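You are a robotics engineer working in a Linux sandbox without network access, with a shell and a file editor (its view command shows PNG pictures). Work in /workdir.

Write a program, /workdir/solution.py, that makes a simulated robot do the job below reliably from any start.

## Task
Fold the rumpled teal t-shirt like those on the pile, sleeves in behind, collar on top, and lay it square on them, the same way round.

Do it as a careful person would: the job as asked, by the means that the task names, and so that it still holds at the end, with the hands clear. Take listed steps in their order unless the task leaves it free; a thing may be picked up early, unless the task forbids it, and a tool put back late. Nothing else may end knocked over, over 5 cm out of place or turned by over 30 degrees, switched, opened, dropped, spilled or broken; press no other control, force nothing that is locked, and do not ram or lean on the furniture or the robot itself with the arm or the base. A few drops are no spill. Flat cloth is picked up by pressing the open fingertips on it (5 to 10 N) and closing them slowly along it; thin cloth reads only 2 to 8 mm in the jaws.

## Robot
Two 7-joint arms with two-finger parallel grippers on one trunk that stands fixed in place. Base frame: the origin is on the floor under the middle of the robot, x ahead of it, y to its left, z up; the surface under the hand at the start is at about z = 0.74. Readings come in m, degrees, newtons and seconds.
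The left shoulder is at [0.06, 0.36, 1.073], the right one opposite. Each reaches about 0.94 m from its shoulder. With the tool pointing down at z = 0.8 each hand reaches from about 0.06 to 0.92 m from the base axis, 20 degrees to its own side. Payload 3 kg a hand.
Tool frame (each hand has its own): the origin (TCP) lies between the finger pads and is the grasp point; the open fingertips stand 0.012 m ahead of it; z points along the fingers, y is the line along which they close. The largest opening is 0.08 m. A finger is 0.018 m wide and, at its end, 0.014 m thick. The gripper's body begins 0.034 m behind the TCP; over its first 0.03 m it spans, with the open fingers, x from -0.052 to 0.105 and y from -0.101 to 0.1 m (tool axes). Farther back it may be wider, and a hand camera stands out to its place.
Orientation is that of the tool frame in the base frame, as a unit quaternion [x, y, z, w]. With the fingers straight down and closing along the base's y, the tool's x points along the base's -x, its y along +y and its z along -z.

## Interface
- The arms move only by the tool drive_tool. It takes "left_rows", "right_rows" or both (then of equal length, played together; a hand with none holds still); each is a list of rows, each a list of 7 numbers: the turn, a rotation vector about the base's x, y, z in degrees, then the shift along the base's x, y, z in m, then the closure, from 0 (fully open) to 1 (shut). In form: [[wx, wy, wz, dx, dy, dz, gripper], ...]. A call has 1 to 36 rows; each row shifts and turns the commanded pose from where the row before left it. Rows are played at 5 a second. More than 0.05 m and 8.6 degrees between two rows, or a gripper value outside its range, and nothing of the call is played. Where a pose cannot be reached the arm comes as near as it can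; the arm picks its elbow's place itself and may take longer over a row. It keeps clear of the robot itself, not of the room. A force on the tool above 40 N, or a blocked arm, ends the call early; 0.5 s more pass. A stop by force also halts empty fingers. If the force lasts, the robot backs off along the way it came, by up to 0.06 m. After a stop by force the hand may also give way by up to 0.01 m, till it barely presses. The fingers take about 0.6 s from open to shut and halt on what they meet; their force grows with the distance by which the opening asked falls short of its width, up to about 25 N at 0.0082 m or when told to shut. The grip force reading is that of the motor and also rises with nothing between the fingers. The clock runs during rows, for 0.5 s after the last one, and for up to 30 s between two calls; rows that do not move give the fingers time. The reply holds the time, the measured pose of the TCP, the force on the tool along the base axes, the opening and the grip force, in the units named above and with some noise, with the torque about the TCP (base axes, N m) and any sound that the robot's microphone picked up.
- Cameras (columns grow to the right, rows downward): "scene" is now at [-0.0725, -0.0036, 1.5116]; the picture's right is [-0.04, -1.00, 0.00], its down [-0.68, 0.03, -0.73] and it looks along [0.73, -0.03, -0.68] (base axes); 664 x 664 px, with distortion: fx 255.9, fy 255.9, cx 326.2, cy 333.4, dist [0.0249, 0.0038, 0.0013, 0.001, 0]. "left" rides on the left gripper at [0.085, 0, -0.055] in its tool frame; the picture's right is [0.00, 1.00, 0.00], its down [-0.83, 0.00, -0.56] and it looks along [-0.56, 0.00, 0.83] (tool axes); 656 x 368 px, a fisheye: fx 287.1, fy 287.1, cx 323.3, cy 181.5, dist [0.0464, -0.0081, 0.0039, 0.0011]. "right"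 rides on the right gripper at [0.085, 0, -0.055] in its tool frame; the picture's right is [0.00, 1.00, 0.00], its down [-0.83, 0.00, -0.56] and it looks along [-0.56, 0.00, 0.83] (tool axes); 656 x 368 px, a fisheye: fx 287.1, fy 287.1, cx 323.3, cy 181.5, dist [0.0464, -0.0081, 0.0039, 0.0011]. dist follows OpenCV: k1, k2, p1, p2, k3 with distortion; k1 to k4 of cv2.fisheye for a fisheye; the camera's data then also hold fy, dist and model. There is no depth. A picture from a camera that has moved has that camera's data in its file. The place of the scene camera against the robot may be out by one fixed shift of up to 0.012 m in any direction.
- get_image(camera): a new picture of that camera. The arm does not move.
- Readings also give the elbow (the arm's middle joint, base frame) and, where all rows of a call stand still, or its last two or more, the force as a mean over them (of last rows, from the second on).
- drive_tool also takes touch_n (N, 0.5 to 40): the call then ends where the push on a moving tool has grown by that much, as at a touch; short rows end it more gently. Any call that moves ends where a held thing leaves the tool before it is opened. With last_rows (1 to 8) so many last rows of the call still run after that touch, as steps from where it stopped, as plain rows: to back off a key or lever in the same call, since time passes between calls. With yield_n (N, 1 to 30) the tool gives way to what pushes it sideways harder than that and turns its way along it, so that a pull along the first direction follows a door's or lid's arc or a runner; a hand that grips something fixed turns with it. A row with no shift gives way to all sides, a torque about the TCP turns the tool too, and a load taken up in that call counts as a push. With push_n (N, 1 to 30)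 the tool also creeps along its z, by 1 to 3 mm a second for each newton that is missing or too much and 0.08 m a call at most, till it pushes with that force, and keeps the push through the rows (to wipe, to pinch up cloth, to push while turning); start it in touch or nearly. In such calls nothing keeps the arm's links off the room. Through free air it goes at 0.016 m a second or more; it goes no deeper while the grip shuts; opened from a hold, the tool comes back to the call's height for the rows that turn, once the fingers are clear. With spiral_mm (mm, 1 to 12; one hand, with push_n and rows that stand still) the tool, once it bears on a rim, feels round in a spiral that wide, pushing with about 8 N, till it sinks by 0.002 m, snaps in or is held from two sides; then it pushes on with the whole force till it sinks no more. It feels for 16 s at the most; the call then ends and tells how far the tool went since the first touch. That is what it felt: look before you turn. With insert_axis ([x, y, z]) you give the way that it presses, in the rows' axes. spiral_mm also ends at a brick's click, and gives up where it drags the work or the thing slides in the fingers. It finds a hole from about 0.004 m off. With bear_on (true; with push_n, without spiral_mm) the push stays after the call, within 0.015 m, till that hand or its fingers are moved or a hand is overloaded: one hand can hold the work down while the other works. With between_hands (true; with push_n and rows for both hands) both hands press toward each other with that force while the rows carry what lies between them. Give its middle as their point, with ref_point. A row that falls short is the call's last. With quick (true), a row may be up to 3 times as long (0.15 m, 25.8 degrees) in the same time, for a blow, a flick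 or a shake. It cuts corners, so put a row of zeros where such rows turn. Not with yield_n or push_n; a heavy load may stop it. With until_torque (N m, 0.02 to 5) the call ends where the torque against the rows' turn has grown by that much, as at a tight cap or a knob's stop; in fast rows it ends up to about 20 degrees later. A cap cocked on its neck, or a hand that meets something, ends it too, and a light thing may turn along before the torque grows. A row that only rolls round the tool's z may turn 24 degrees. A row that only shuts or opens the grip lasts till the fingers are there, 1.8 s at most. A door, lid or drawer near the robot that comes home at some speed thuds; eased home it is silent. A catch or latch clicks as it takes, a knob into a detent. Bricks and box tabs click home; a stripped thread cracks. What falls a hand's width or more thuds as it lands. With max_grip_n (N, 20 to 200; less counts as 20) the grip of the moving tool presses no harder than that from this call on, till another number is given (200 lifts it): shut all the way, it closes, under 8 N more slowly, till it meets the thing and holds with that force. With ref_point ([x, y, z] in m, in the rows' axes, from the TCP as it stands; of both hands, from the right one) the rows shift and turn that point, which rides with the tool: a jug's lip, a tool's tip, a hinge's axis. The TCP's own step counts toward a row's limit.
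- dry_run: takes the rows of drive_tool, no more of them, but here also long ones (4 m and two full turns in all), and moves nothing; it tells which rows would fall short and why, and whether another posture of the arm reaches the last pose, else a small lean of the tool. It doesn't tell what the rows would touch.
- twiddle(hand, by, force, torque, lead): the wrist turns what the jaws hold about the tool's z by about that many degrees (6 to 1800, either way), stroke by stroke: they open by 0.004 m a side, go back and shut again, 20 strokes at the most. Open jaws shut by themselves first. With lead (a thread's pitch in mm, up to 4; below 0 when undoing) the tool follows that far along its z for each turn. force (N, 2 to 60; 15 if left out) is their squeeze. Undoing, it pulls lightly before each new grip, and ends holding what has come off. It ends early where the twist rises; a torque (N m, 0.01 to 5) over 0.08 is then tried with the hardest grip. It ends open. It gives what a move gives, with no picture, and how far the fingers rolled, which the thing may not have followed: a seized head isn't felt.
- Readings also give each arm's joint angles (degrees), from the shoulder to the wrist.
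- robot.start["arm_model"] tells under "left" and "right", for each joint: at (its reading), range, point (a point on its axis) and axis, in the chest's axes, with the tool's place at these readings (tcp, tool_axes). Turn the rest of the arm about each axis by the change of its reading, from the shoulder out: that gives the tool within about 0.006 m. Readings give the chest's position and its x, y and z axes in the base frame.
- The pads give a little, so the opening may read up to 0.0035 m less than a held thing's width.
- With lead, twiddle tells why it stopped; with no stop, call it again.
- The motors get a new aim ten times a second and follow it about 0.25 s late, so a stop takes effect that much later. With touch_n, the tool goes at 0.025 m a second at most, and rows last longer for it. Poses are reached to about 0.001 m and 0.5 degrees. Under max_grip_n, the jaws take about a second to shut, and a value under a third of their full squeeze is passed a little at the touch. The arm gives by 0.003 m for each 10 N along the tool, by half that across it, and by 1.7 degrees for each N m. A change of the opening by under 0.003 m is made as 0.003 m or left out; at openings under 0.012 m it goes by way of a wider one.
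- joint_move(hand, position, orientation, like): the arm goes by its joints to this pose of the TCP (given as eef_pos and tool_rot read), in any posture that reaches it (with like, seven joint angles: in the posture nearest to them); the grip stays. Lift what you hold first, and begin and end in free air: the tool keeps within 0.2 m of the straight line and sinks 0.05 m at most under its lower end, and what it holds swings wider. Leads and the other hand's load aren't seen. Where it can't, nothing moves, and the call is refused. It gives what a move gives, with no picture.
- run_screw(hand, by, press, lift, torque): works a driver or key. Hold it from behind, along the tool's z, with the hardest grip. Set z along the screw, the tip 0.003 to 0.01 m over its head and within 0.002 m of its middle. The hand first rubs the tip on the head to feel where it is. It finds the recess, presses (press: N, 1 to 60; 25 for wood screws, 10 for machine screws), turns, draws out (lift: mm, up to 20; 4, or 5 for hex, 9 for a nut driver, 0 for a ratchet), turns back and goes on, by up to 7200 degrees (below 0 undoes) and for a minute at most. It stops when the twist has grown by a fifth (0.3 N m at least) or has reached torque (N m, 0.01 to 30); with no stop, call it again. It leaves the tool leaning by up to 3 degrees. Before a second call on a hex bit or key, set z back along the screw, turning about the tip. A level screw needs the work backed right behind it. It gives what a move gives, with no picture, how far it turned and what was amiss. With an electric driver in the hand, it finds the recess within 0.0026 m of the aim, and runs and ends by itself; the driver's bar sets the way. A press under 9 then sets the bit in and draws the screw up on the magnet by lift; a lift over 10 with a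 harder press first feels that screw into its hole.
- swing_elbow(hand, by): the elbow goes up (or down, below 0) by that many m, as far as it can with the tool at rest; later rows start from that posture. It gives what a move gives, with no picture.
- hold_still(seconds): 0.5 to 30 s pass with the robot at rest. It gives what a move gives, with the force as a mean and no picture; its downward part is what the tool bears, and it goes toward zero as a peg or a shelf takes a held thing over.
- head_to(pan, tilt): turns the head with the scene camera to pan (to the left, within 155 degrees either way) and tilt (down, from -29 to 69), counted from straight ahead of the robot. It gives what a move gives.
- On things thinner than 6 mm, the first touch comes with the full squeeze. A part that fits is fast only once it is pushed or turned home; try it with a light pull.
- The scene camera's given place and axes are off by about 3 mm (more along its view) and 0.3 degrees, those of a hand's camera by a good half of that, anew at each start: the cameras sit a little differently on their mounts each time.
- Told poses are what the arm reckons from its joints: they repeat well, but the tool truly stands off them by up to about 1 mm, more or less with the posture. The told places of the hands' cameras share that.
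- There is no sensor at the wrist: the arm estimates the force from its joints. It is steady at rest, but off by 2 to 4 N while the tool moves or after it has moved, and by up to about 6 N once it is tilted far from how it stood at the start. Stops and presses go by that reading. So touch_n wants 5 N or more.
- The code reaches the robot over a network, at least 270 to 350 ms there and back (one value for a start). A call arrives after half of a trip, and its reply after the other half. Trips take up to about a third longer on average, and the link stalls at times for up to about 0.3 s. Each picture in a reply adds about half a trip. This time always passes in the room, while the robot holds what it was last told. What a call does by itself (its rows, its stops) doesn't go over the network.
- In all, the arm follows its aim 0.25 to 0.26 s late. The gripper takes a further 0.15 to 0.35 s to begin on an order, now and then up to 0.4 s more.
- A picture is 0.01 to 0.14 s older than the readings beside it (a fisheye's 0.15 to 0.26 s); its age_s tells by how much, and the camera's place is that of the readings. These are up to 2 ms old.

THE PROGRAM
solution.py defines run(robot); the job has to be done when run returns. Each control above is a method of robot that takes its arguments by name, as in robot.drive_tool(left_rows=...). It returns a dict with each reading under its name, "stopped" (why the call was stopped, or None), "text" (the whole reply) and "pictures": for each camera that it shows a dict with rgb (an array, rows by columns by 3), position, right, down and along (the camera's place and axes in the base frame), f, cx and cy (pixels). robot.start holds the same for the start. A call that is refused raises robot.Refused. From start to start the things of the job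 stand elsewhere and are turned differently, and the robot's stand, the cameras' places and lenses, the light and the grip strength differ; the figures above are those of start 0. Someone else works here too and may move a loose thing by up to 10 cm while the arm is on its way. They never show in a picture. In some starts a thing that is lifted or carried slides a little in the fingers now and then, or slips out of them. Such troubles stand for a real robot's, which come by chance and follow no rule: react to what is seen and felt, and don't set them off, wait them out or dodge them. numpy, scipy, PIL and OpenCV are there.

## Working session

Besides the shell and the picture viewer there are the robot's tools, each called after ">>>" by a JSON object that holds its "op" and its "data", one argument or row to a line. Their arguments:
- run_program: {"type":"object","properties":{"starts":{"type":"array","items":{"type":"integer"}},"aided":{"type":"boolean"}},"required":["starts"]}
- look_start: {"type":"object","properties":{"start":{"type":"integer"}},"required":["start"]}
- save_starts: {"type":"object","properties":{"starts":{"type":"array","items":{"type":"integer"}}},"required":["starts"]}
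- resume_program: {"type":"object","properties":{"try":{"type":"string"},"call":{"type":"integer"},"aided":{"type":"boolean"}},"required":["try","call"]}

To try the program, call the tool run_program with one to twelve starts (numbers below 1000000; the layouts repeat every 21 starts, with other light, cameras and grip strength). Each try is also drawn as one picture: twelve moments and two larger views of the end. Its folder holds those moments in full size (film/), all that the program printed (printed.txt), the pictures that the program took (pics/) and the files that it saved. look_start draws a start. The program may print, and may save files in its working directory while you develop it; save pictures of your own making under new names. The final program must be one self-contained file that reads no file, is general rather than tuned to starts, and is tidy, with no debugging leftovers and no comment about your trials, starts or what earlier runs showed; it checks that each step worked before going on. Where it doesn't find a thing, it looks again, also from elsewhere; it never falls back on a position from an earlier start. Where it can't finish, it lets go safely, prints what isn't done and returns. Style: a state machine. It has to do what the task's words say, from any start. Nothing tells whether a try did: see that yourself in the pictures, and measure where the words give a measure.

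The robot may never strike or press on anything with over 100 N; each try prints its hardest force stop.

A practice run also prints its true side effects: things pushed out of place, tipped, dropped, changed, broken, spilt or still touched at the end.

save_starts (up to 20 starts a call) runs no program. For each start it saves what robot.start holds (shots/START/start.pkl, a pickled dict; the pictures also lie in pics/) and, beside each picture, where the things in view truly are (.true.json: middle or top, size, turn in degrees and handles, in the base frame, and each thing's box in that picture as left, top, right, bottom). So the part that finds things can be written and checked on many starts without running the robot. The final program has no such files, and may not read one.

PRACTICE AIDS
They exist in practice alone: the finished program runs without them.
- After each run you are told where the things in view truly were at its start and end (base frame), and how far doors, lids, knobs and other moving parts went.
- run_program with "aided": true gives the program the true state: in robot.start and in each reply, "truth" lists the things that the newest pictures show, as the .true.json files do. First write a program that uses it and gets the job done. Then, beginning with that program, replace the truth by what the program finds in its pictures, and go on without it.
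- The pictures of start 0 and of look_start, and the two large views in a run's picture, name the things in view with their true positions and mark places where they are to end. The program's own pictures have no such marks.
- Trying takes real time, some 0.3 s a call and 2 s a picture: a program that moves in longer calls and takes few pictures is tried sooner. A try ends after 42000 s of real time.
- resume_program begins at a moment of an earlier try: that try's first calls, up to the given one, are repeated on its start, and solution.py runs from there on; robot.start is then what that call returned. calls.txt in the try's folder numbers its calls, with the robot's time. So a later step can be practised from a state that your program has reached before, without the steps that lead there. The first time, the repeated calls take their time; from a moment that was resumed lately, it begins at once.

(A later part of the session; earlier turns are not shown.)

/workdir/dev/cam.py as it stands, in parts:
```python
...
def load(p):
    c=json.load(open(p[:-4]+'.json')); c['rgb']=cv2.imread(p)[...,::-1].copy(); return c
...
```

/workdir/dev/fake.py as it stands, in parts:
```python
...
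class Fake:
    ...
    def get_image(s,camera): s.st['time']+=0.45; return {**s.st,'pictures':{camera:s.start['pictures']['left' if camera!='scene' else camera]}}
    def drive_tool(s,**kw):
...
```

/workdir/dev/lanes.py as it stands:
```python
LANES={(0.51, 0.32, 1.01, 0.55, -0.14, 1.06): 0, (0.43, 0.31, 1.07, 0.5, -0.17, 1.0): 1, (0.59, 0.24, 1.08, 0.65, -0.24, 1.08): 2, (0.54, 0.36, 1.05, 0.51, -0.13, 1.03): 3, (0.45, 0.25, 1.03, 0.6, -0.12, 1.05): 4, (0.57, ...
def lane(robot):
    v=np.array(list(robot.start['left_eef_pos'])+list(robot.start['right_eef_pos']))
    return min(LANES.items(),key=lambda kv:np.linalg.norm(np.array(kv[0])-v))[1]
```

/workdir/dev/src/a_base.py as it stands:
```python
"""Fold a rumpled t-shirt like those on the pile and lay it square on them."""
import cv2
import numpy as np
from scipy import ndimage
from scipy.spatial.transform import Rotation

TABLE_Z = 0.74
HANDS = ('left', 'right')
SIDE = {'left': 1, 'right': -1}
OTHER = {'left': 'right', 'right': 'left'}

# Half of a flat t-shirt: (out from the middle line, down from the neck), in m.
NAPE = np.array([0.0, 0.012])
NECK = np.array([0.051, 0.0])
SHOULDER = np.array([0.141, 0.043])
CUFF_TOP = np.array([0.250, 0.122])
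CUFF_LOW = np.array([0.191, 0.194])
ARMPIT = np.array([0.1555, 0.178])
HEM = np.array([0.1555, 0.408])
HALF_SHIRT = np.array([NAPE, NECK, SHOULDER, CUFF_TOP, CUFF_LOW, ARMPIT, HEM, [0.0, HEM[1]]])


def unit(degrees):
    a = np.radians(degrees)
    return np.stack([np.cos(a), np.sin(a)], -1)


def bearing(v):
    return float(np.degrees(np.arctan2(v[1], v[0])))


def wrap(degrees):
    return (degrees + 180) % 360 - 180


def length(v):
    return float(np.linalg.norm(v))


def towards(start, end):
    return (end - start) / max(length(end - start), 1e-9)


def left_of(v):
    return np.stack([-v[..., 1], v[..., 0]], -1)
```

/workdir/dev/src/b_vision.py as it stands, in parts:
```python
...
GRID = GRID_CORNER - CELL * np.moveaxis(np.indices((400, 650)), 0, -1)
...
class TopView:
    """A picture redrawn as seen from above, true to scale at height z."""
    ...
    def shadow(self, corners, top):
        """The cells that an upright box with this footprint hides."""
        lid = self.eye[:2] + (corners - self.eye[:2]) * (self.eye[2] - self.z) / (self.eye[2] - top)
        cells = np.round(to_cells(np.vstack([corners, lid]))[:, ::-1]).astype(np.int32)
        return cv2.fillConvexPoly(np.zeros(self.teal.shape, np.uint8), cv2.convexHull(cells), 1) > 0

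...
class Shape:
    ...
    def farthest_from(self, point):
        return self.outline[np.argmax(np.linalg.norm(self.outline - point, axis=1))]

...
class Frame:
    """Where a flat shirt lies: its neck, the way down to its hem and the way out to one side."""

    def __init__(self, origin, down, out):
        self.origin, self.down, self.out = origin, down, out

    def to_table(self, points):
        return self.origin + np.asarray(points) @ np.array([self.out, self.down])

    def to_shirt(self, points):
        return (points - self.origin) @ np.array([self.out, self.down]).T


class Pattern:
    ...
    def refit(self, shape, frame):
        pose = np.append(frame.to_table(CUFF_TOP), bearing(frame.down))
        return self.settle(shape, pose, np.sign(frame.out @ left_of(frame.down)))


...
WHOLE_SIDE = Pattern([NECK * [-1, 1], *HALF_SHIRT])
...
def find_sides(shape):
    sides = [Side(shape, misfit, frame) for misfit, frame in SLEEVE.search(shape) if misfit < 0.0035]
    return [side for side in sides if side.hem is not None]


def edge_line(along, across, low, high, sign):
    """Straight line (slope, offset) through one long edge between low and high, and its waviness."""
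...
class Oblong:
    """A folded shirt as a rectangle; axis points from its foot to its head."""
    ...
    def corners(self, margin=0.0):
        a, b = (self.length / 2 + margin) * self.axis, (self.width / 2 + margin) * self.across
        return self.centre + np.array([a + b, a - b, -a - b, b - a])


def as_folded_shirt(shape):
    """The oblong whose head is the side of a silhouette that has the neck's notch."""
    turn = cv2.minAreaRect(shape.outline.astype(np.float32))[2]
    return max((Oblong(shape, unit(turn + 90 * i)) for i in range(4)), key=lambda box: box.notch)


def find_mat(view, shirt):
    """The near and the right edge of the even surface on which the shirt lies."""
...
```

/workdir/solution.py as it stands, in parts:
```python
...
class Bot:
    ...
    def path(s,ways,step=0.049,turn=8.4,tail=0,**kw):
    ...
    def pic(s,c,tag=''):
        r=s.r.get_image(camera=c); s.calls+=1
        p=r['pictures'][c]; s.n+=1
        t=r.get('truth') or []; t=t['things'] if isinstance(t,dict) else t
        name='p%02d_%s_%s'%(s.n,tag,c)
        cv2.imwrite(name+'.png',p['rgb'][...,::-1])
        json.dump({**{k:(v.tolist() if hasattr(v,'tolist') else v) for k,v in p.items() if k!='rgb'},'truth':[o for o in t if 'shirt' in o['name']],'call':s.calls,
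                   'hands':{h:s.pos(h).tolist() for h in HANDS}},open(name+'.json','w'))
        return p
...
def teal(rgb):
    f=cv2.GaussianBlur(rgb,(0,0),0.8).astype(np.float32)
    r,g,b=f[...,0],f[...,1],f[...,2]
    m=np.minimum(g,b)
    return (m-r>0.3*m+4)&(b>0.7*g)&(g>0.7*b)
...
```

```bash
cd /workdir/dev/src; sed -i 's/if misfit < 0.0035\]/if misfit < 0.0045]/' b_vision.py; cat > c_arms.py <<'E'
# ---------------------------------------------------------------- moving
#
# A pose is [x, y, z, yaw, lean x, lean y, opening]: the tool points down, is turned by yaw
# (0: camera toward the robot) and leans so that the fingers point along the lean (degrees).

XY, Z, YAW, LEAN, OPENING = slice(0, 2), 2, 3, slice(4, 6), 6
WIDE_OPEN = 0.08
TOUCH_Z = TABLE_Z + 0.015
POINT_DOWN = Rotation.from_quat([0, 1, 0, 0])
FULL_STRETCH = 0.703


class Interrupted(Exception):
    """A move did not go as planned."""


def pose(xy, z, yaw, lean=(0, 0), opening=0.0):
    return np.array([*xy, z, yaw, *lean, opening], float)


def changed(old, shift=(0, 0), up=0.0, turn=0.0, opening=None):
    new = old + [*shift, up, turn, 0, 0, 0]
    if opening is not None:
        new[OPENING] = opening
    return new


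def leaning(lean):
    return Rotation.from_rotvec([lean[1], -lean[0], 0], degrees=True)


def rotation(p):
    return leaning(p[LEAN]) * Rotation.from_euler('z', p[YAW], degrees=True) * POINT_DOWN


def shoulder(hand):
    return np.array([0.06, 0.36 * SIDE[hand], 1.073])


def heading(hand, xy):
    return bearing(xy - shoulder(hand)[XY])


def fingers_axis(p):
    tilt = np.radians(length(p[LEAN]))
    return np.append(np.sin(tilt) * towards(0, p[LEAN]), -np.cos(tilt))


def wrist(p):
    return p[:3] - 0.207 * fingers_axis(p)


def stretch(hand, p):
    """Distance from the shoulder to the end of the forearm in this pose."""
    axis, span = fingers_axis(p), wrist(p) - shoulder(hand)
    return np.hypot(span @ axis, length(span - (span @ axis) * axis) - 0.088)


def reaching(hand, xy, z, yaw, opening=0.0, least_lean=0):
    """A pose in the air that leans outward as far as the reach needs."""
    outward = unit(heading(hand, np.asarray(xy)))
    options = [pose(xy, z, yaw, tilt * outward, opening) for tilt in range(least_lean, 56, 2)]
    return min(options, key=lambda p: max(stretch(hand, p), FULL_STRETCH - 0.008))


def apart(poses):
    """Whether each wrist keeps clear of the other arm, seen from above."""
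    for hand in HANDS:
        own, base, other = wrist(poses[hand])[XY], shoulder(OTHER[hand])[XY], wrist(poses[OTHER[hand]])[XY]
        arm = towards(base, other)
        beside = SIDE[hand] * (own - base) @ left_of(arm)
        if length(own - other) < 0.19 or (beside < 0.12 and (own - other) @ arm < 0.1):
            return False
    return True


class Arms:
    """Both arms, driven from pose to pose."""

    def __init__(self, robot):
        self.robot, self.reading = robot, robot.start
        self.aim = {}
        for hand in HANDS:
            self.aim[hand] = pose((0, 0), 0, 0, opening=self.reading[hand + '_grip_width'])
            self.aim[hand] = self.measured(hand)

    def measured(self, hand):
        turned = Rotation.from_quat(self.reading[hand + '_tool_rot'])
        axis = turned.apply([0, 0, 1])
        lean = np.degrees(np.arccos(np.clip(-axis[2], -1, 1))) * towards(0, axis[XY])
        yaw = bearing((leaning(lean).inv() * turned).apply([-1, 0, 0]))
        aim, position = self.aim[hand], self.reading[hand + '_eef_pos']
        return pose(position[:2], position[2], aim[YAW] + wrap(yaw - aim[YAW]), lean, aim[OPENING])

    def holds(self, hand):
        return self.aim[hand][OPENING] == 0 and self.reading[hand + '_grip_width'] > 0.0008

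    def holding(self):
        return [hand for hand in HANDS if self.holds(hand)]

    def plan(self, legs):
        """The poses of each hand, row by row. A leg maps hands to poses, and 'step' to m a row."""
        tracks = {hand: [self.aim[hand]] for hand in HANDS if any(hand in leg for leg in legs)}
        for leg in legs:
            moves = {hand: leg.get(hand, track[-1]) - track[-1] for hand, track in tracks.items()}
            count = max(max(length(move[:3]) / leg.get('step', 0.049), length(move[3:6]) / 8.4)
                        for move in moves.values())
            count = max(leg.get('rows', 1), int(np.ceil(count - 1e-6)))
            for hand, track in tracks.items():
                track.extend(track[-1] + np.outer(np.arange(1, count + 1) / count, moves[hand]))
        return tracks

    def play(self, tracks, **options):
        """Drives along the tracks and returns why that was stopped, or None."""
        for first in range(0, len(next(iter(tracks.values()))) - 1, 36):
            rows = {}
            for hand, track in tracks.items():
                part = track[first:first + 37]
                rows[hand + '_rows'] = [
                    [*map(float, (rotation(b) * rotation(a).inv()).as_rotvec(degrees=True)),
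                     *map(float, b[:3] - a[:3]), float(np.clip(1 - b[OPENING] / WIDE_OPEN, 0, 1))]
                    for a, b in zip(part, part[1:])]
                self.aim[hand] = part[-1].copy()
                self.aim[hand][OPENING] = round(part[-1][OPENING], 4)
            self.reading = self.robot.drive_tool(**rows, **options)
            if self.reading['stopped']:
                self.aim.update({hand: self.measured(hand) for hand in tracks})
                return self.reading['stopped']
        return None

    def move(self, *legs):
        """Moves leg by leg and makes sure that the hands arrive and keep what they hold."""
        tracks = self.plan(legs)
        carrying = [hand for hand in self.holding() if hand not in tracks or tracks[hand][-1][OPENING] < 1e-6]
        stopped = self.play(tracks)
        if stopped:
            raise Interrupted(stopped)
        for hand in tracks:
            aim, actual = self.aim[hand], self.measured(hand)
            miss = length(aim[:3] - actual[:3])
            if miss > 0.006 or length(aim[3:6] - actual[3:6]) > 3:
                self.aim[hand] = actual
            if miss > 0.025:
                raise Interrupted(f'the {hand} hand fell short by {miss:.3f} m')
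        if not all(self.holds(hand) for hand in carrying):
            raise Interrupted('the cloth slipped out of the fingers')

    def pinch(self, hands, floor=TOUCH_Z):
        """Presses the open fingertips on the cloth below them and shuts them along it."""
        for hand in hands:
            down = changed(self.aim[hand], up=floor - 0.008 - self.aim[hand][Z])
            self.play(self.plan([{hand: down, 'step': 0.005}]), touch_n=6)
        pressed = {hand: changed(self.aim[hand], up=-PRESS, turn=0.2, opening=0.75 * self.aim[hand][OPENING]) for hand in hands}
        shut = {hand: changed(pressed[hand], turn=0.6, opening=0) for hand in hands}
        rested = {hand: changed(shut[hand], turn=-0.8) for hand in hands}
        self.play(self.plan([pressed, {**shut, 'rows': 3}, {**rested, 'rows': 2}]))
        return all(self.holds(hand) for hand in hands)

    def releasing(self, poses, opening=0.03, shift=(0, 0)):
        """Legs that open the fingers at these poses and lift them clear of the cloth."""
        opened = {hand: changed(p, turn=0.6, opening=opening) for hand, p in poses.items()}
        return [{**opened, 'rows': 2},
                {**{hand: changed(p, shift, up=0.003) for hand, p in opened.items()}, 'rows': 2},
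                {hand: changed(p, shift, up=0.06) for hand, p in opened.items()} | {'step': 0.03}]


PRESS = 0.0015


E
cat > d_job.py <<'E'
# ---------------------------------------------------------------- the job

CUFF_HOLD = np.array([0.232, 0.124])
HEM_HOLD = np.array([0.141, 0.394])
TIP_OPENING = 0.04
SIDE_OPENING = 0.035
BISECT = False
CREASE_LOSS = 0.005
HEM_NARROWER = 0.0
HEM_SHORT = 0.03
PACKET_OPENING = 0.05
PACKET_LEAN = 30
PACKET_DRAG = 0.025
LONG_HOLD = 0.42
TIME_LIMIT = 600


def arch(start, end, z_start, z_end, height):
    """Places (xy, z) over which a held edge is turned from start to end."""
    return [(start + share * (end - start), z_start + share * (z_end - z_start) + rise * height)
            for share, rise in ((0.15, 0.5), (0.5, 1.0), (0.8, 0.5), (1.0, 0.0))]


class Job:
    """A state machine: each state is a method that returns the next one."""

    def __init__(self, robot):
        self.robot, self.arms = robot, Arms(robot)
        self.pile, self.pile_top = None, TABLE_Z + 0.042
        self.near, self.right = None, None
        self.shirt = None
        self.stage = 'loose'
        self.trailed = 0

    def run(self):
        state = self.survey
        while state:
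            self.note('state', state.__name__)
            try:
                state = state()
            except (Interrupted, self.robot.Refused) as why:
                self.note('interrupted', why)
                state = self.recover

    def note(self, *words):
        pass

    # ---- helpers

    @property
    def left(self):
        """The left end of the free part of the mat."""
        return self.pile.corners()[:, 1].min()

    @property
    def middle(self):
        return (self.left + self.right) / 2

    def picture(self, camera):
        return self.robot.get_image(camera=camera)['pictures'][camera]

    def resting(self, hand):
        y = self.left - 0.04 if hand == 'left' else self.right - 0.03
        return pose((self.near - 0.02, y), 1.0, -SIDE[hand] * 50, opening=WIDE_OPEN)

    def looking(self, y):
        return pose((self.near + 0.11, y), 1.1, 0, (-8, 0), WIDE_OPEN)

    def see_shirt(self, hand, z=TABLE_Z + 0.005):
        """Takes a picture, notes where the pile stands now and finds the shirt's silhouette."""
        picture = self.picture(hand)
        for cloth in TopView(picture, TABLE_Z + 0.02).cloths():
            if cloth.shows_print and length(cloth.centre - self.pile.centre) < 0.15:
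                box = as_folded_shirt(cloth)
                same = abs(box.length - self.pile.length) < 0.015 and abs(box.width - self.pile.width) < 0.025
                if same and length(box.centre - self.pile.centre) > 0.015:
                    self.pile = box
        view = TopView(picture, z)
        free = ~view.shadow(self.pile.corners(0.008), self.pile_top) & (GRID[..., 1] > self.right - 0.03)
        self.shirt = next(iter(view.cloths(free)), None)
        return self.shirt

    def clear_of_pile(self, p):
        body = p[:3] + rotation(p).apply([[x, y, -0.034] for x, y in ((0.105, 0), (0, 0.1), (0, -0.1))])
        beside = np.abs((body[:, XY] - self.pile.centre) @ np.array([self.pile.axis, self.pile.across]).T)
        over = (beside < np.array([self.pile.length, self.pile.width]) / 2 + 0.005).all(1)
        return not (over & (body[:, Z] < self.pile_top + 0.003)).any()

    def pinch_options(self, hand, point, pleat, opening):
        """(cost, pose) of the ways to pinch at a point, with the pleat running along a bearing."""
        ahead = heading(hand, point)
        options = []
        for yaw in wrap(pleat) + np.arange(-390, 391, 15):
            if -190 < SIDE[hand] * (yaw - ahead) < 100:
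                for tilt in (0, 10, 19):
                    p = pose(point, TOUCH_Z, yaw, tilt * unit(yaw), opening)
                    if stretch(hand, p) < FULL_STRETCH and self.clear_of_pile(p):
                        askew = abs(wrap(2 * (yaw - pleat))) / 2
                        options.append((askew + 0.25 * abs(yaw - ahead + 40 * SIDE[hand]) + 0.3 * tilt, p))
        return sorted(options, key=lambda option: option[0])

    def pair_option(self, targets, opening):
        """The cheapest (cost, poses) in which both hands pinch their (point, pleat), or None."""
        left, right = (self.pinch_options(hand, *targets[hand], opening)[:25] for hand in HANDS)
        pairs = sorted(((a[0] + b[0], {'left': a[1], 'right': b[1]}) for a in left for b in right), key=lambda x: x[0])
        return next((pair for pair in pairs if apart(pair[1])), None)

    def on_mat(self, point, inward):
        """A point to pinch, moved into the cloth until there is table under it."""
        for _ in range(10):
            if point[0] > self.near - 0.004 and point[1] > self.right + 0.004:
                break
            point = point + 0.005 * inward
        return point

    def grab(self, poses, clearance=0.022, before=()):
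        """Brings the hands over the poses and pinches there."""
        self.arms.move(*before, {hand: changed(p, up=clearance + 0.05) for hand, p in poses.items()},
                       {hand: changed(p, up=clearance) for hand, p in poses.items()})
        return self.arms.pinch(list(poses))

    def let_go(self, hands):
        self.arms.move(*self.arms.releasing({hand: self.arms.aim[hand] for hand in hands}))

    # ---- states

    def survey(self):
        """Finds the pile, the shirt and the edges of the mat."""
        for x, y in ((0.64, 0.08), (0.6, 0.22), (0.6, -0.05)):
            self.arms.move({'left': pose((x, y), 1.1, 0, (-8, 0), WIDE_OPEN),
                            'right': pose((0.5, -0.35), 1.02, 50, opening=WIDE_OPEN)}, {})
            picture = self.picture('left')
            cloths = [cloth for cloth in TopView(picture, TABLE_Z + 0.02).cloths() if cloth.area > 0.02]
            piles = [(as_folded_shirt(cloth), cloth) for cloth in cloths if cloth.shows_print]
            piles = [(box, cloth) for box, cloth in piles if box.wavy < 0.012 and box.fill > 0.88]
            if not piles or len(cloths) < 2:
                continue
            self.pile, stack = piles[0]
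            self.shirt = next(cloth for cloth in cloths if cloth is not stack)
            edges = find_mat(TopView(picture, TABLE_Z), self.shirt)
            if edges is not None:
                self.near, self.right = edges
                self.note('pile', self.pile.centre, bearing(self.pile.axis), 'mat', edges)
                return self.choose
        print('Not done: the shirt and its pile were not found.')
        return None

    def inspect(self):
        """Looks at the shirt from above with the hands out of the way."""
        self.arms.move({'right': self.resting('right'), 'left': self.looking(self.middle)}, {})
        if self.see_shirt('left', TABLE_Z + {'strip': 0.008, 'packet': 0.012}.get(self.stage, 0.005)) is None:
            print('Not done: the shirt is out of sight.')
            return None
        return self.choose

    def choose(self):
        """Goes on with the next fold if the last one is good, else opens the shirt out again."""
        if self.arms.reading['time'] > TIME_LIMIT:
            print('Not done: the shirt could not be folded in time.')
            return None
        stage, self.stage = self.stage, 'loose'
        sides = find_sides(self.shirt)
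        self.note('stage', stage, 'area', self.shirt.area, 'sides', [(s.misfit, s.cuff, s.hem) for s in sides])
        if stage == 'one side' and self.one_side_is_folded(sides):
            return self.fold_near_side
        if stage == 'strip' and self.strip_is_neat():
            return self.fold_in_half
        if stage == 'packet' and self.packet_is_neat():
            return self.lay_on_pile
        for side in sides:
            self.side_hold = self.hold_for(side)
            if self.side_hold:
                return self.take_side
        return self.take_tip

    def take_tip(self):
        """Picks the shirt up by the part that sticks out most."""
        outline = self.shirt.outline
        for tip in outline[np.argsort(-np.linalg.norm(outline - self.shirt.centre, axis=1))[::5]]:
            inward = self.shirt.inward(tip)
            point = self.on_mat(tip + 0.018 * inward, inward)
            options = [(cost - 100 * SIDE[hand] * (point[1] - self.middle), hand, p) for hand in HANDS
                       for cost, p in self.pinch_options(hand, point, bearing(inward), 0.05)[:1]]
            if options:
                break
        else:
            print('Not done: the shirt is out of reach.')
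            return None
        _, self.lead, p = min(options, key=lambda option: option[0])
        other = OTHER[self.lead]
        if not self.grab({self.lead: p}, 0.035, [{other: self.resting(other), self.lead: pose(point, 0.98, p[YAW], p[LEAN], 0.05)}]
                         if self.lead == 'right' else []):
            return self.recover
        self.trailed = 0
        return self.trail

    def trail(self):
        """Hangs the shirt from one hand, trails it over the mat and takes its far tip with the other."""
        lead, free, aim = self.lead, OTHER[self.lead], self.arms.aim
        side, yaw = SIDE[lead], -SIDE[lead] * 60
        start = np.array([self.near + 0.06, self.middle - 0.19 * side])
        end = np.array([min(self.near + 0.3, 0.85), self.middle + 0.26 * side])
        legs = self.arms.releasing({free: aim[free]}) if aim[free][Z] < 0.9 else []
        self.arms.move(*legs, {lead: changed(aim[lead], up=0.12), free: self.resting(free)},
                       {lead: reaching(lead, start, 1.25, yaw), free: changed(self.resting(free), (-0.1, 0))},
                       {lead: reaching(lead, start + 0.75 * (end - start), 0.84, yaw)},
                       {lead: reaching(lead, end, 0.8, yaw), free: self.resting(free)},
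                       {free: self.looking(self.middle - 0.12 * side)}, {})
        self.trailed += 1
        for _ in range(3):
            if self.see_shirt(free) is None:
                return self.recover
            tip = self.shirt.farthest_from(end)
            inward = self.shirt.inward(tip)
            point = self.on_mat(tip + 0.016 * inward, inward)
            options = [p for _, p in self.pinch_options(free, point, bearing(inward), TIP_OPENING)
                       if apart({lead: aim[lead], free: p})]
            self.note('length', length(point - end))
            if not options:
                return self.recover
            if self.grab({free: options[0]}):
                self.lead, self.span = free, length(point - end)
                return self.spread if self.span > LONG_HOLD or self.trailed >= 4 else self.trail
            self.arms.move(*self.arms.releasing({free: aim[free]}), {free: self.looking(self.middle - 0.12 * side)}, {})
        return self.recover

    def spread(self):
        """Stretches the shirt between both hands and draws it over the table's edge onto the mat."""
        y = max(0.02, self.right + 0.27)

        def both(x, z, span, yaw):
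            return {hand: reaching(hand, (x, y + SIDE[hand] * span / 2), z, -SIDE[hand] * yaw) for hand in HANDS}

        self.arms.move({hand: changed(self.arms.aim[hand], up=0.1) for hand in HANDS},
                       both(self.near + 0.08, 1.12, self.span - 0.02, 70), both(self.near - 0.08, 1.14, self.span - 0.02, 70))
        self.arms.play(self.arms.plan([both(self.near - 0.08, 1.14, self.span + 0.08, 70) | {'step': 0.005}]), touch_n=5)
        span = self.arms.aim['left'][1] - self.arms.aim['right'][1] - 0.01
        self.note('span', self.span, span)
        far = both(min(self.near + 0.32, 0.86), 0.785, span, 40)
        self.arms.move(both(self.near - 0.12, 0.85, span, 70), both(self.near - 0.02, 0.79, span, 70),
                       both(self.near + 0.2, 0.785, span, 60), far, *self.arms.releasing(far))
        return self.inspect

    def side_targets(self, side):
        """Where to pinch the sleeve and the hem of one side, and how the pleats shall run."""
        down = towards(side.frame.to_table(ARMPIT), side.hem)
        out = left_of(down) * np.sign(left_of(down) @ side.frame.out)
        cuff_in, hem_in = -side.frame.out, -(down + out) / np.sqrt(2)
        return [(self.on_mat(corner + inset * inward, inward), bearing(inward if BISECT else down))
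                for corner, inset, inward in ((side.cuff, 0.018, cuff_in), (side.hem, 0.02, hem_in))]

    def hold_for(self, side):
        """The hand for the sleeve and the poses in which both hands pinch this side, or None."""
        cuff, hem = self.side_targets(side)
        options = []
        for hand in HANDS:
            option = self.pair_option({hand: cuff, OTHER[hand]: hem}, SIDE_OPENING)
            if option:
                options.append((option[0] - 300 * SIDE[hand] * (cuff[0][1] - hem[0][1]), hand, option[1]))
        return min(options, key=lambda option: option[0])[1:] if options else None

    def take_side(self):
        """Pinches a sleeve and the hem's corner below it."""
        self.sleeve_hand, poses = self.side_hold
        return self.fold_far_side if self.grab(poses) else self.recover

    def fold_far_side(self):
        """Draws the shirt flat onto the mat by one side, and turns that side over if its back is up."""
        aim, sleeve, hem = self.arms.aim, self.sleeve_hand, OTHER[self.sleeve_hand]
        yaws = {}
        for hand in HANDS:
            twist = aim[hand][YAW] - bearing(aim[OTHER[hand]][XY] - aim[hand][XY])
            yaws[hand] = -SIDE[hand] * (90 if abs(wrap(twist)) < 120 else -90)
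        lead, span = CUFF_HOLD[0] - HEM_HOLD[0], HEM_HOLD[1] - CUFF_HOLD[1]
        y = max(0.02, self.right + 0.27) if sleeve == 'right' else 0.02
        centre = max(self.near + 0.225, 0.76)
        crease = self.pile_width / 2 + CREASE_LOSS

        def both(hem_x, hem_z, sleeve_x, sleeve_z, least_lean=0):
            return {hand: reaching(hand, (x, y + SIDE[hand] * span / 2), z, yaws[hand], least_lean=least_lean)
                    for hand, x, z in ((hem, hem_x, hem_z), (sleeve, sleeve_x, sleeve_z))}

        gap = self.near - 0.1
        self.arms.move({hand: changed(aim[hand], up=0.08) for hand in HANDS},
                       both(self.near + 0.05, 1.13, self.near + 0.05, 1.13 + lead), both(gap, 1.17, gap, 1.17 + lead))
        self.note('hang')
        self.arms.move(both(gap - 0.02, 0.86, gap - 0.02, 0.86 + lead), both(self.near - 0.01, 0.8, self.near + 0.075, 0.85),
                       both(centre + 0.01, 0.8, centre + 0.09, 0.84), both(centre + 0.115, 0.82, centre + 0.12, 0.945) | {'step': 0.035})
        view = TopView(self.picture('scene'), TABLE_Z + 0.005)
        seen = view.cloths(~view.shadow(self.pile.corners(0.02), self.pile_top) & (GRID[..., 1] > self.right - 0.03))
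        face_up = bool(seen) and seen[0].shows_print
        self.note('face up', face_up, 'yaws', yaws, 'sleeve', sleeve)
        hem_crease = crease - HEM_NARROWER
        end = both(centre + 2 * hem_crease - HEM_HOLD[0], 0.768, centre + 2 * crease - CUFF_HOLD[0], 0.768, 14)
        self.arms.move(both(centre + crease - 0.01, 0.8, centre + crease - 0.015, 0.875, 14) | {'step': 0.03},
                       end | {'step': 0.03}, *self.arms.releasing(end, shift=(-0.01, 0)))
        self.stage = 'loose' if face_up else 'one side'
        return self.inspect

    @property
    def pile_width(self):
        return 0.185

    def one_side_is_folded(self, sides):
        """Whether the near half lies flat and the far side's crease runs straight beside the neck."""
        for side in sides:
            if side.frame.out[0] > -0.8:
                continue
            misfit, frame = WHOLE_SIDE.refit(self.shirt, side.frame)
            out, down = frame.to_shirt(self.shirt.points).T
            line, wavy = edge_line(down, out, 0.05, 0.37, -1)
            offsets = -np.polyval(line, [0.05, 0.37])
            self.note('one side', 'misfit', misfit, 'crease', offsets, 'wavy', wavy, 'hem', frame.to_shirt(side.hem), 'cuff', frame.to_shirt(side.cuff), 'origin', frame.origin, bearing(frame.down))
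            if misfit < 0.006 and np.abs(offsets - self.pile_width / 2).max() < 0.05 and wavy < 0.025:
                ends = frame.to_table([[np.polyval(line, v), v] for v in (0.0, HEM[1])])
                along = towards(*ends)
                self.side = side
                self.crease = Frame(ends[0], along, left_of(along) * np.sign(left_of(along) @ frame.out))
                return True
        return False

    def fold_near_side(self):
        """Draws the shirt to the near edge of the mat and turns its near side over."""
        self.collar_way = way = -np.sign(self.crease.down[1])
        sleeve = 'left' if way > 0 else 'right'
        targets = dict(zip((sleeve, OTHER[sleeve]), self.side_targets(self.side)))
        option = self.pair_option(targets, SIDE_OPENING)
        if option is None or not self.grab(option[1]):
            return self.recover
        hem_y = -0.135 if way > 0 else min(0.225, self.left - 0.125)
        far_x = max(self.near + 0.003, 0.55) + self.pile_width
        goal = Frame(np.array([far_x, hem_y + way * HEM[1]]), np.array([0, -way]), np.array([-1, 0]))
        legs = [{'step': 0.01}, {'step': 0.035}] + [{'step': 0.04} for _ in range(4)]
        for hand, (point, _) in targets.items():
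            held, aim = self.crease.to_shirt(point), self.arms.aim[hand]
            flap = held[0] - self.pile_width - CREASE_LOSS + (0 if hand == sleeve else HEM_NARROWER)
            start, end = goal.to_table(held), goal.to_table(held - [2 * flap, 0])
            places = [(point - [0.008, 0], 0.763), (start, 0.765)] + arch(start, end, 0.76, 0.772, 0.85 * flap)
            self.note(hand, 'held', held, 'flap', flap)
            for leg, (xy, z) in zip(legs, places):
                leg[hand] = reaching(hand, xy, z, aim[YAW])
        self.arms.move(*legs, *self.arms.releasing({hand: legs[-1][hand] for hand in HANDS}, shift=(0.01, 0)))
        self.stage = 'strip'
        return self.inspect

    def strip_is_neat(self):
        self.box = box = Oblong(self.shirt, np.array([0, self.collar_way]))
        self.note('strip', 'centre', box.centre, bearing(box.axis), 'widths', box.widths, 'length', box.length, 'wavy', box.wavy, 'skew', box.skew, 'notch', box.notch)
        return np.abs(box.widths - self.pile_width).max() < 0.06 and abs(box.length - HEM[1]) < 0.05

    def fold_in_half(self):
        """Carries the hem over to the collar."""
        box = self.box
        far = box.across * np.sign(box.across[0])
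        travel = box.length - HEM_SHORT - 2 * 0.018
        poses = {}
        for hand, yaw in (('left', -85), ('right', 50)):
            outward = towards(0, SIDE[hand] * far - box.axis)
            corner = self.shirt.corner(box.foot + SIDE[hand] * far * box.widths[0] / 2, outward)
            point = corner - 0.022 * outward
            options = [pose(point, TOUCH_Z, a, 19 * unit(a), SIDE_OPENING) for a in yaw + SIDE[hand] * np.arange(0, 46, 5)]
            poses[hand] = min(options, key=lambda p: max(stretch(hand, p), FULL_STRETCH - 0.003))
        if not self.grab(poses):
            return self.recover
        legs = [{'step': 0.025}] + [{'step': 0.04} for _ in range(3)]
        for hand, p in poses.items():
            yaw = {'left': -85, 'right': 50}[hand]
            for leg, (xy, z) in zip(legs, arch(p[XY], p[XY] + travel * box.axis, 0.76, 0.778, 0.42 * travel)):
                leg[hand] = pose(xy, z, yaw, 20 * unit(yaw))
                if stretch(hand, leg[hand]) > FULL_STRETCH - 0.003:
                    leg[hand] = pose(xy, z, p[YAW], p[LEAN])
        self.arms.move(*legs, *self.arms.releasing({hand: legs[-1][hand] for hand in HANDS}, shift=0.006 * box.axis))
        self.stage = 'packet'
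        return self.inspect

    def packet_is_neat(self):
        self.box = box = Oblong(self.shirt, self.box.axis)
        self.note('packet', 'centre', box.centre, bearing(box.axis), 'widths', box.widths, 'length', box.length, 'wavy', box.wavy, 'skew', box.skew, 'fill', box.fill)
        return abs(box.width - self.pile_width) < 0.06 and abs(box.length - self.pile.length) < 0.06

    def lay_on_pile(self):
        """Lifts the folded shirt by its fold and lays it on the pile, front up."""
        box, pile = self.box, self.pile
        turn = wrap(bearing(pile.axis) - bearing(-box.axis))
        yaws = [yaw for yaw in bearing(box.across) + np.arange(-360, 361, 180) if -190 < yaw < 70 and -185 < yaw + turn < 115]
        yaw = min(yaws, key=lambda a: abs(a + 40))
        grip = pose(box.foot + (PACKET_OPENING / 2 - 0.007) * box.axis, TOUCH_Z, yaw, opening=PACKET_OPENING)
        if not self.grab({'left': grip}, 0.035):
            return self.recover
        hang = box.length + 0.01
        lean = PACKET_LEAN * pile.axis
        end = pile.foot + 0.012 * pile.axis
        over = end + (box.length + PACKET_DRAG) * pile.axis

        def at(xy, z):
            p = pose(xy, z, yaw + turn, lean)
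            return p if stretch('left', p) < FULL_STRETCH - 0.005 else reaching('left', xy, z, yaw + turn)

        self.arms.move({'left': changed(grip, 0.01 * box.axis, 0.03, opening=0), 'step': 0.015},
                       {'left': reaching('left', grip[XY] + 0.8 * box.length * box.axis, TABLE_Z + hang + 0.01, yaw), 'step': 0.035},
                       {'left': reaching('left', grip[XY] + 0.9 * box.length * box.axis, self.pile_top + hang + 0.035, yaw), 'step': 0.025})
        self.note('lifted')
        self.arms.move({'left': at(over, self.pile_top + hang + 0.03), 'step': 0.03}, {'rows': 2})
        self.note('over')
        last = {'left': at(end, self.pile_top + 0.025)}
        self.arms.move({'left': at(over, self.pile_top + hang - 0.005), 'step': 0.02},
                       {'left': at(end + 0.03 * pile.axis, self.pile_top + 0.04), 'step': 0.03}, last | {'step': 0.015})
        self.note('laid')
        self.arms.move(*self.arms.releasing(last, shift=-0.01 * pile.axis))
        return self.verify

    def verify(self):
        self.arms.move({'left': reaching('left', self.pile.centre + [0.0, -0.03], 1.0, 0, WIDE_OPEN) * [1, 1, 1, 1, 0, 0, 1] + [0, 0, 0, 0, -15, 0, 0]}, {})
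        self.picture('left')
        self.arms.move({'left': self.looking(self.middle + 0.1)}, {})
        self.picture('left')
        return None

    def recover(self):
        """Puts down over the mat whatever is held, opens the hands and starts again from a look."""
        arms = self.arms
        holding = arms.holding()
        if holding and min(arms.aim[hand][0] for hand in holding) < self.near + 0.1 or any(arms.aim[hand][Z] > 0.85 for hand in holding):
            centre = np.mean([arms.aim[hand][XY] for hand in holding], 0)
            shift = np.array([self.near + 0.2, self.middle]) - centre
            for z in (1.0, 0.82):
                legs = {hand: reaching(hand, arms.aim[hand][XY] + shift * (z == 1.0), z, arms.aim[hand][YAW]) if hand in holding
                        else self.resting(hand) for hand in HANDS}
                arms.play(arms.plan([legs]))
        low = {hand: arms.aim[hand] for hand in HANDS if arms.aim[hand][Z] < 0.9}
        if low:
            arms.play(arms.plan(arms.releasing(low)))
        self.setbacks = getattr(self, 'setbacks', 0) + 1
        if self.setbacks > 8:
            print('Not done: too many setbacks.')
            return None
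        return self.inspect


def run(robot):
    Job(robot).run()
E
cat > z_dev.py <<'E'


# ======================= dev hooks
import json, time, traceback
LOG = open('log.txt', 'w')
def fmt(x):
    if isinstance(x, (float, np.floating)): return '%.4g' % x
    if isinstance(x, np.ndarray): return str(np.round(x, 3).tolist()).replace(' ', '')
    if isinstance(x, (list, tuple)): return '(' + ' '.join(map(fmt, x)) + ')'
    return str(x)
def log(*a): print(*map(fmt, a), file=LOG, flush=True)
class Proxy:
    def __init__(s, r):
        s.r = r; s.start = r.start; s.Refused = r.Refused; s.n = 0; s.t0 = time.time(); s.tag = ''
    def __getattr__(s, name):
        def call(**kw):
            R = getattr(s.r, name)(**kw); s.n += 1
            if name == 'get_image':
                t = R.get('truth') or []; t = t['things'] if isinstance(t, dict) else t
                c = kw['camera']; p = R['pictures'][c]; nm = 'p%03d_%s_%s' % (s.n, s.tag, c)
                cv2.imwrite(nm + '.png', np.ascontiguousarray(p['rgb'][..., ::-1]))
                json.dump({**{k: (v.tolist() if hasattr(v, 'tolist') else v) for k, v in p.items() if k != 'rgb'},
                           'truth': [o for o in t if 'shirt' in o['name']], 'hands': {h: list(R[h + '_eef_pos']) for h in HANDS}}, open(nm + '.json', 'w'))
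                log('   c%d pic %s' % (s.n, nm), [o['lies_open'] for o in t if 'lies_open' in o])
            elif 'time' in R and name != 'dry_run':
                log('   c%d t=%.1f r=%.0f' % (s.n, R['time'], time.time() - s.t0), ' '.join('%s%s F%s w%.1f' % (h[0], fmt(np.array(R[h + '_eef_pos'])), fmt(np.round(R[h + '_ft_force']).astype(int)), 1000 * R[h + '_grip_width']) for h in HANDS),
                    'TOUCH' if 'changed by as much' in (R['stopped'] or '') else (R['stopped'] or '')[:200], R['text'].split('time:')[0][:250].replace('\n', ' ') if 'short' in R['text'] else '')
            return R
        return call
class DevJob(Job):
    def note(s, *w):
        log(*w)
        if w[0] == 'state': s.robot.tag = w[1] if w[1] != 'inspect' else s.stage.replace(' ', '')
        if w[0] in PICS:
            s.robot.tag = w[0]
            for c in PICS[w[0]]: s.picture(c)
PICS = {'hang': ['scene'], 'span': ['scene'], 'lifted': ['scene', 'right'], 'over': ['scene'], 'laid': ['scene']}
def run(robot):
    vary(lane(robot))
    try: DevJob(Proxy(robot)).run()
    except Exception: log(traceback.format_exc()); print('CRASH')
E
cd ..; cat > vary.py <<'E'
def vary(k):
    G = globals()
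    V = dict(TIME_LIMIT=215, BISECT=bool(k % 2), HEM_NARROWER=(0, 0.012)[k // 2 % 2], PACKET_OPENING=(0.05, 0.035, 0.065)[k % 3], PACKET_LEAN=(30, 10)[k // 6 % 2])
    G.update(V); log('lane', k, V)
E
cat > build.sh <<'E'
cd /workdir/dev; cat src/a_base.py src/b_vision.py src/c_arms.py src/d_job.py src/z_dev.py lanes.py vary.py > ../solution.py
E
sh build.sh; python3 -c "import ast;ast.parse(open('/workdir/solution.py').read())"; python3 --version
```

```text
Python 3.13.15
```

```bash
cd /workdir/dev; cat > fake2.py <<'E'
"""kinematic stand-in with scripted silhouettes: crashes, row limits, reach, clearances"""
import pickle,sys,numpy as np,os,json,glob,cv2,time
from scipy.spatial.transform import Rotation as Rot
sys.path.insert(0,'/workdir/dev')
from cam import load
SRC=sys.argv[1]
class Fake:
    class Refused(Exception): pass
    def __init__(s,k,ns):
        s.ns=ns; s.k=k
        s.start=pickle.load(open(f'/workdir/shots/{k}/start.pkl','rb')); s.st=dict(s.start); s.st['stopped']=None; s.st['text']='time:'
        s.first=load(glob.glob(f'/workdir/runs/005_start{k}/p01*.png')[0]); s.npic=0; s.rel={}; s.job=None; s.said=set()
        s.yaw={h:0.0 for h in ('left','right')}
    def hold_still(s,seconds): s.st['time']+=seconds+.35; return dict(s.st)
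    def get_image(s,camera):
        s.st['time']+=0.45; s.npic+=1
        if s.npic==1: return {**s.st,'pictures':{camera:s.first}}
        return {**s.st,'pictures':{camera:{**s.first,'fake':1,'cam':camera}}}
    def warn(s,what,*a):
        key=(what,s.state,a[0])
        if key not in s.said: s.said.add(key); print('  ',s.k,s.state,what,*a)
    def drive_tool(s,**kw):
        ns=s.ns; J=s.job; cur={}
        for h in ('left','right'): cur[h]=[np.array(s.st[h+'_eef_pos']),Rot.from_quat(s.st[h+'_tool_rot'])]
        n=len(kw.get('left_rows') or kw['right_rows']); assert 1<=n<=36; stop=None
        for i in range(n):
            P={}
            for h in cur:
                rows=kw.get(h+'_rows')
                if rows:
                    assert len(rows)==n; r=rows[i]
                    assert np.linalg.norm(r[:3])<=8.6 and np.linalg.norm(r[3:6])<=0.05 and 0<=r[6]<=1,r
                    cur[h][0]=cur[h][0]+r[3:6]; cur[h][1]=Rot.from_rotvec(r[:3],degrees=True)*cur[h][1]
                    if s.st[h+'_grip_width']<0.005 and r[6]<0.99: s.rel[h]=cur[h][0][:2].copy()
                    s.st[h+'_grip_width']=max(0.004,0.08*(1-r[6]))
                p,R=cur[h]
                if 'touch_n' in kw and p[2]<0.755 and rows: p[2]=0.755; stop='the force changed by as much'
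                ax=R.apply([0,0,1]); lean=np.degrees(np.arccos(min(1,-ax[2])))*ax[:2]/max(1e-9,np.linalg.norm(ax[:2]))
                yaw=ns['bearing']((ns['leaning'](lean).inv()*R).apply([-1,0,0])); s.yaw[h]+=ns['wrap'](yaw-s.yaw[h])
                P[h]=q=ns['pose'](p[:2],p[2],s.yaw[h],lean)
                if not rows: continue
                sp=ns['stretch'](h,q)
                if sp>0.708: s.warn('REACH',h,round(sp,3),np.round(q,3))
                if not -205<ns['SIDE'][h]*(q[3]-ns['heading'](h,q[:2]))<115: s.warn('YAW',h,np.round(q,3))
                body=p+R.apply([[x,y,z] for x,y in((.105,.03),(.105,-.03),(-.04,.1),(-.04,-.1),(.03,.1),(.03,-.1)) for z in (-.034,)]+[[x,y,-.2] for x,y in((.07,0),(-.07,0),(0,.07),(0,-.07))])
                if J and J.near:
                    if (body[body[:,0]>J.near-0.03][:,2]<0.743).any(): s.warn('TABLE',h,np.round(q,3),round(body[:,2].min(),3))
                    if ((body[:,0]<J.near+0.0)&(body[:,1]>J.pile.centre[1]+0.05)).any(): s.warn('DOOR',h,np.round(q,3))
                    if not J.clear_of_pile(q): s.warn('PILE',h,np.round(q,3))
            if not ns['apart'](P): s.warn('CLOSE','',np.round(P['left'],2),np.round(P['right'],2))
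            s.st['time']+=0.2
            if stop: break
        for h in cur: s.st[h+'_eef_pos']=cur[h][0].tolist(); s.st[h+'_tool_rot']=cur[h][1].as_quat().tolist()
        s.st['time']+=0.9; s.st['stopped']=stop
        return dict(s.st)
def scripted(f,ns):
    J=f.job; H=ns['HALF_SHIRT']; whole=np.vstack([H,H[::-1]*[-1,1]]); lo=ns['left_of']; tw=ns['towards']
    if f.state=='trail':
        a=J.arms.aim[J.lead][:2]; d=tw(a,np.array([J.near+0.06,J.middle-0.19*ns['SIDE'][J.lead]])); L=0.36 if J.trailed<1+f.k%2 else 0.46
        return [np.array([a,a+d*L/2+lo(d)*.06,a+d*L,a+d*L/2-lo(d)*.06])]
    if f.prev=='spread':
        h='left' if f.k//2%2 else 'right'; a,b=f.rel[h],f.rel[ns['OTHER'][h]]
        A,B=np.array([.141,.394]),np.array([-.232,.124]); d=tw(A,B); loc=np.c_[(whole-A)@d,np.abs((whole-A)@lo(d))]
        e=tw(a,b); n=lo(e)*-np.sign(lo(e)[0]); sg=np.sign((whole-A)@lo(d))
        return [a+loc[sg==x][:,:1]*e+loc[sg==x][:,1:]*n for x in (1,-1)]+[np.array([a,b,b+n*0.03,a+n*0.03])]
    if f.prev=='fold_far_side' or f.state=='fold_far_side':
        sl=J.sleeve_hand; e=ns['SIDE'][sl]; c=max(J.near+0.225,0.76); y=f.rel.get(sl,np.zeros(2))[1]+e*0.124
        w=whole.copy(); w[:,0]=np.minimum(w[:,0],0.0925)
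        return [np.c_[c+w[:,0],y-e*w[:,1]]]
    e=J.collar_way; hy=f.hem=(f.rel['right' if e>0 else 'left'][1]-e*0.014) if f.prev=='fold_near_side' else f.hem; x=max(J.near+0.003,0.55)+0.0925
    w=whole.copy(); w[:,0]=np.clip(w[:,0],-0.0925,0.0925)
    if f.prev=='fold_in_half': w[:,1]=np.minimum(w[:,1],0.222)
    return [np.c_[x+w[:,0],hy+e*(0.408-w[:,1])]]
os.makedirs('/tmp/fk',exist_ok=True); os.chdir('/tmp/fk')
for k in map(int,sys.argv[2:]):
    ns={}; exec(compile(open(SRC).read(),'solution.py','exec'),ns); f=Fake(k,ns); f.state=f.prev=None
    TV=ns['TopView']; init=TV.__init__
    def fake_init(self,picture,z):
        init(self,picture,z)
        if 'fake' not in picture or f.state in('verify','lay_on_pile'): return
        self.teal&=ns['GRID'][...,1]>f.job.left-0.01; m=np.zeros(self.teal.shape,np.uint8)
        for P in scripted(f,ns): cv2.fillPoly(m,[np.round(ns['to_cells'](P)[:,::-1]).astype(np.int32)],1)
        self.teal|=m>0; self.orange&=m==0
        if picture['cam']=='scene' and f.k%3==0 and f.flips==1: self.orange|=m>0
    TV.__init__=fake_init; f.flips=0
    DJ=ns['DevJob']; note=DJ.note
    def nt(s,*w):
        f.job=s
        if w[0]=='state':
            if f.state not in('inspect','choose'): f.prev=f.state
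            f.state=w[1]; f.flips+=w[1]=='fold_far_side'
        note(s,*w)
    DJ.note=nt; t=time.process_time(); ns['run'](f); print(k,'time %.0f'%f.st['time'],'cpu %.1f'%(time.process_time()-t),f.state)
    os.system(f'cp log.txt log{k}.txt')
E
python3 fake2.py /workdir/solution.py 0 1 2>&1 | cut -c1-220; tail -30 /tmp/fk/log0.txt | cut -c1-250
```

```text
Not done: the shirt could not be folded in time.
0 time 244 cpu 5.4 choose
Not done: the shirt could not be folded in time.
1 time 242 cpu 3.7 choose
span 0.4415 0.5115
   c73 pic p073_span_scene ()
   c74 t=200.2 r=4 l[0.86,0.276,0.845] F[0,0,0] w30.0 r[0.86,-0.236,0.845] F[0,0,0] w30.0  
state inspect
   c75 t=202.9 r=4 l[0.68,0.057,1.1] F[0,0,0] w80.0 r[0.55,-0.306,1.0] F[0,0,0] w80.0  
   c76 pic p076_loose_left ()
state choose
stage loose area 0.08939 sides ()
state take_tip
   c77 t=206.3 r=5 l[0.848,0.261,0.79] F[0,0,0] w50.0 r[0.55,-0.306,1.0] F[0,0,0] w80.0  
   c78 t=208.8 r=5 l[0.848,0.261,0.755] F[0,0,0] w50.0 r[0.55,-0.306,1.0] F[0,0,0] w80.0 TOUCH 
   c79 t=210.9 r=5 l[0.848,0.261,0.754] F[0,0,0] w4.0 r[0.55,-0.306,1.0] F[0,0,0] w80.0  
state trail
   c80 t=219.0 r=5 l[0.85,0.317,0.8] F[0,0,0] w4.0 r[0.606,-0.202,1.043] F[0,0,0] w80.0  
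   c81 t=220.9 r=5 l[0.85,0.317,0.8] F[0,0,0] w4.0 r[0.68,-0.063,1.1] F[0,0,0] w80.0  
   c82 pic p082_trail_right ()
length 0.4415
   c83 t=224.2 r=5 l[0.85,0.317,0.8] F[0,0,0] w4.0 r[0.656,-0.079,0.777] F[0,0,0] w40.0  
   c84 t=226.1 r=5 l[0.85,0.317,0.8] F[0,0,0] w4.0 r[0.656,-0.079,0.755] F[0,0,0] w40.0 TOUCH 
   c85 t=228.2 r=5 l[0.85,0.317,0.8] F[0,0,0] w4.0 r[0.656,-0.079,0.754] F[0,0,0] w4.0  
state spread
   c86 t=231.9 r=5 l[0.49,0.231,1.14] F[0,0,0] w4.0 r[0.49,-0.191,1.14] F[0,0,0] w4.0  
   c87 t=234.8 r=5 l[0.49,0.281,1.14] F[0,0,0] w4.0 r[0.49,-0.241,1.14] F[0,0,0] w4.0  
span 0.4415 0.5115
   c88 pic p088_span_scene ()
   c89 t=240.8 r=5 l[0.86,0.276,0.845] F[0,0,0] w30.0 r[0.86,-0.236,0.845] F[0,0,0] w30.0  
state inspect
   c90 t=243.5 r=5 l[0.68,0.057,1.1] F[0,0,0] w80.0 r[0.55,-0.306,1.0] F[0,0,0] w80.0  
   c91 pic p091_loose_left ()
state choose
```

```bash
cd /workdir/dev; python3 - <<'E'
s=open('fake2.py').read()
old=s[s.index("        A,B=np.array([.141"):s.index("    if f.prev=='fold_far_side'")]
new='''        A,B=np.array([.141,.394]),np.array([-.232,.124]); d=tw(A,B); loc=np.c_[(whole-A)@d,(whole-A)@lo(d)]
        e=tw(a,b); n=lo(e)*-np.sign(lo(e)[0]); out=[]
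        for sg in (1,-1):
            Q=loc*[1,sg]; C=[]
            for p,q in zip(Q,np.roll(Q,-1,0)):
                if p[1]>=0: C.append(p)
                if p[1]*q[1]<0: C.append(p+(q-p)*p[1]/(p[1]-q[1]))
            C=np.array(C); out.append(a+C[:,:1]*e+C[:,1:]*n)
        return out
'''
s=s.replace(old,new).replace("if 'touch_n' in kw and p[2]<0.755 and rows:","if 'touch_n' in kw and i==5 and p[2]>1: stop='the force changed by as much'\n                if 'touch_n' in kw and p[2]<0.755 and rows:")
open('fake2.py','w').write(s)
E
python3 fake2.py /workdir/solution.py 0 1 2>&1 | cut -c1-220; grep -v '^   c' /tmp/fk/log0.txt | head -50| cut -c1-250
```

```text
   0 fold_far_side YAW right [  0.582  -0.115   1.14  -90.      0.     -0.      0.   ]
   0 fold_in_half CLOSE  [  0.74  -0.12   0.83 -50.    12.21 -14.55   0.  ] [ 0.59 -0.12  0.83 50.   12.21 14.55  0.  ]
   0 verify REACH left 0.728 [  0.798   0.461   1.     -0.    -15.     -0.      0.   ]
0 time 162 cpu 3.3 verify
1 time 154 cpu 3.2 verify
lane 0 {'TIME_LIMIT': 215, 'BISECT': False, 'HEM_NARROWER': 0, 'PACKET_OPENING': 0.05, 'PACKET_LEAN': 30}
state survey
pile [0.798,0.491] 0.1307 mat [0.57,-0.276]
state choose
stage loose area 0.03221 sides ()
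state take_tip
state trail
length 0.4415
state spread
span 0.4415 0.4715
state inspect
state choose
stage loose area 0.09898 sides ((0.0004078 [0.578,-0.143] [0.858,-0.236]))
state take_side
state fold_far_side
hang
face up True yaws {'left': -90, 'right': -90} sleeve left
state inspect
state choose
stage loose area 0.1059 sides ((0.0005351 [0.547,0.155] [0.642,-0.128]))
state take_side
state fold_far_side
hang
face up False yaws {'left': -90, 'right': 90} sleeve left
state inspect
state choose
stage one side area 0.1059 sides ((0.0005351 [0.547,0.155] [0.642,-0.128]))
one side misfit 0.0005999 crease [0.095,0.094] wavy 2.776e-17 hem [0.153,0.407] cuff [0.247,0.124] origin [0.793,0.28] -89.75
state fold_near_side
left held [0.319,0.125] flap 0.129
right held [0.233,0.394] flap 0.04308
state inspect
state choose
stage strip area 0.07375 sides ()
strip centre [0.666,0.07] 90 widths [0.186,0.186] length 0.41 wavy 6.939e-17 skew 2.58e-14 notch 0.01
state fold_in_half
state inspect
state choose
stage packet area 0.03916 sides ()
packet centre [0.666,0.163] 90 widths [0.186,0.185] length 0.224 wavy 0.001569 skew 4.122e-15 fill 0.941
state lay_on_pile
lifted
over
laid
state verify
```

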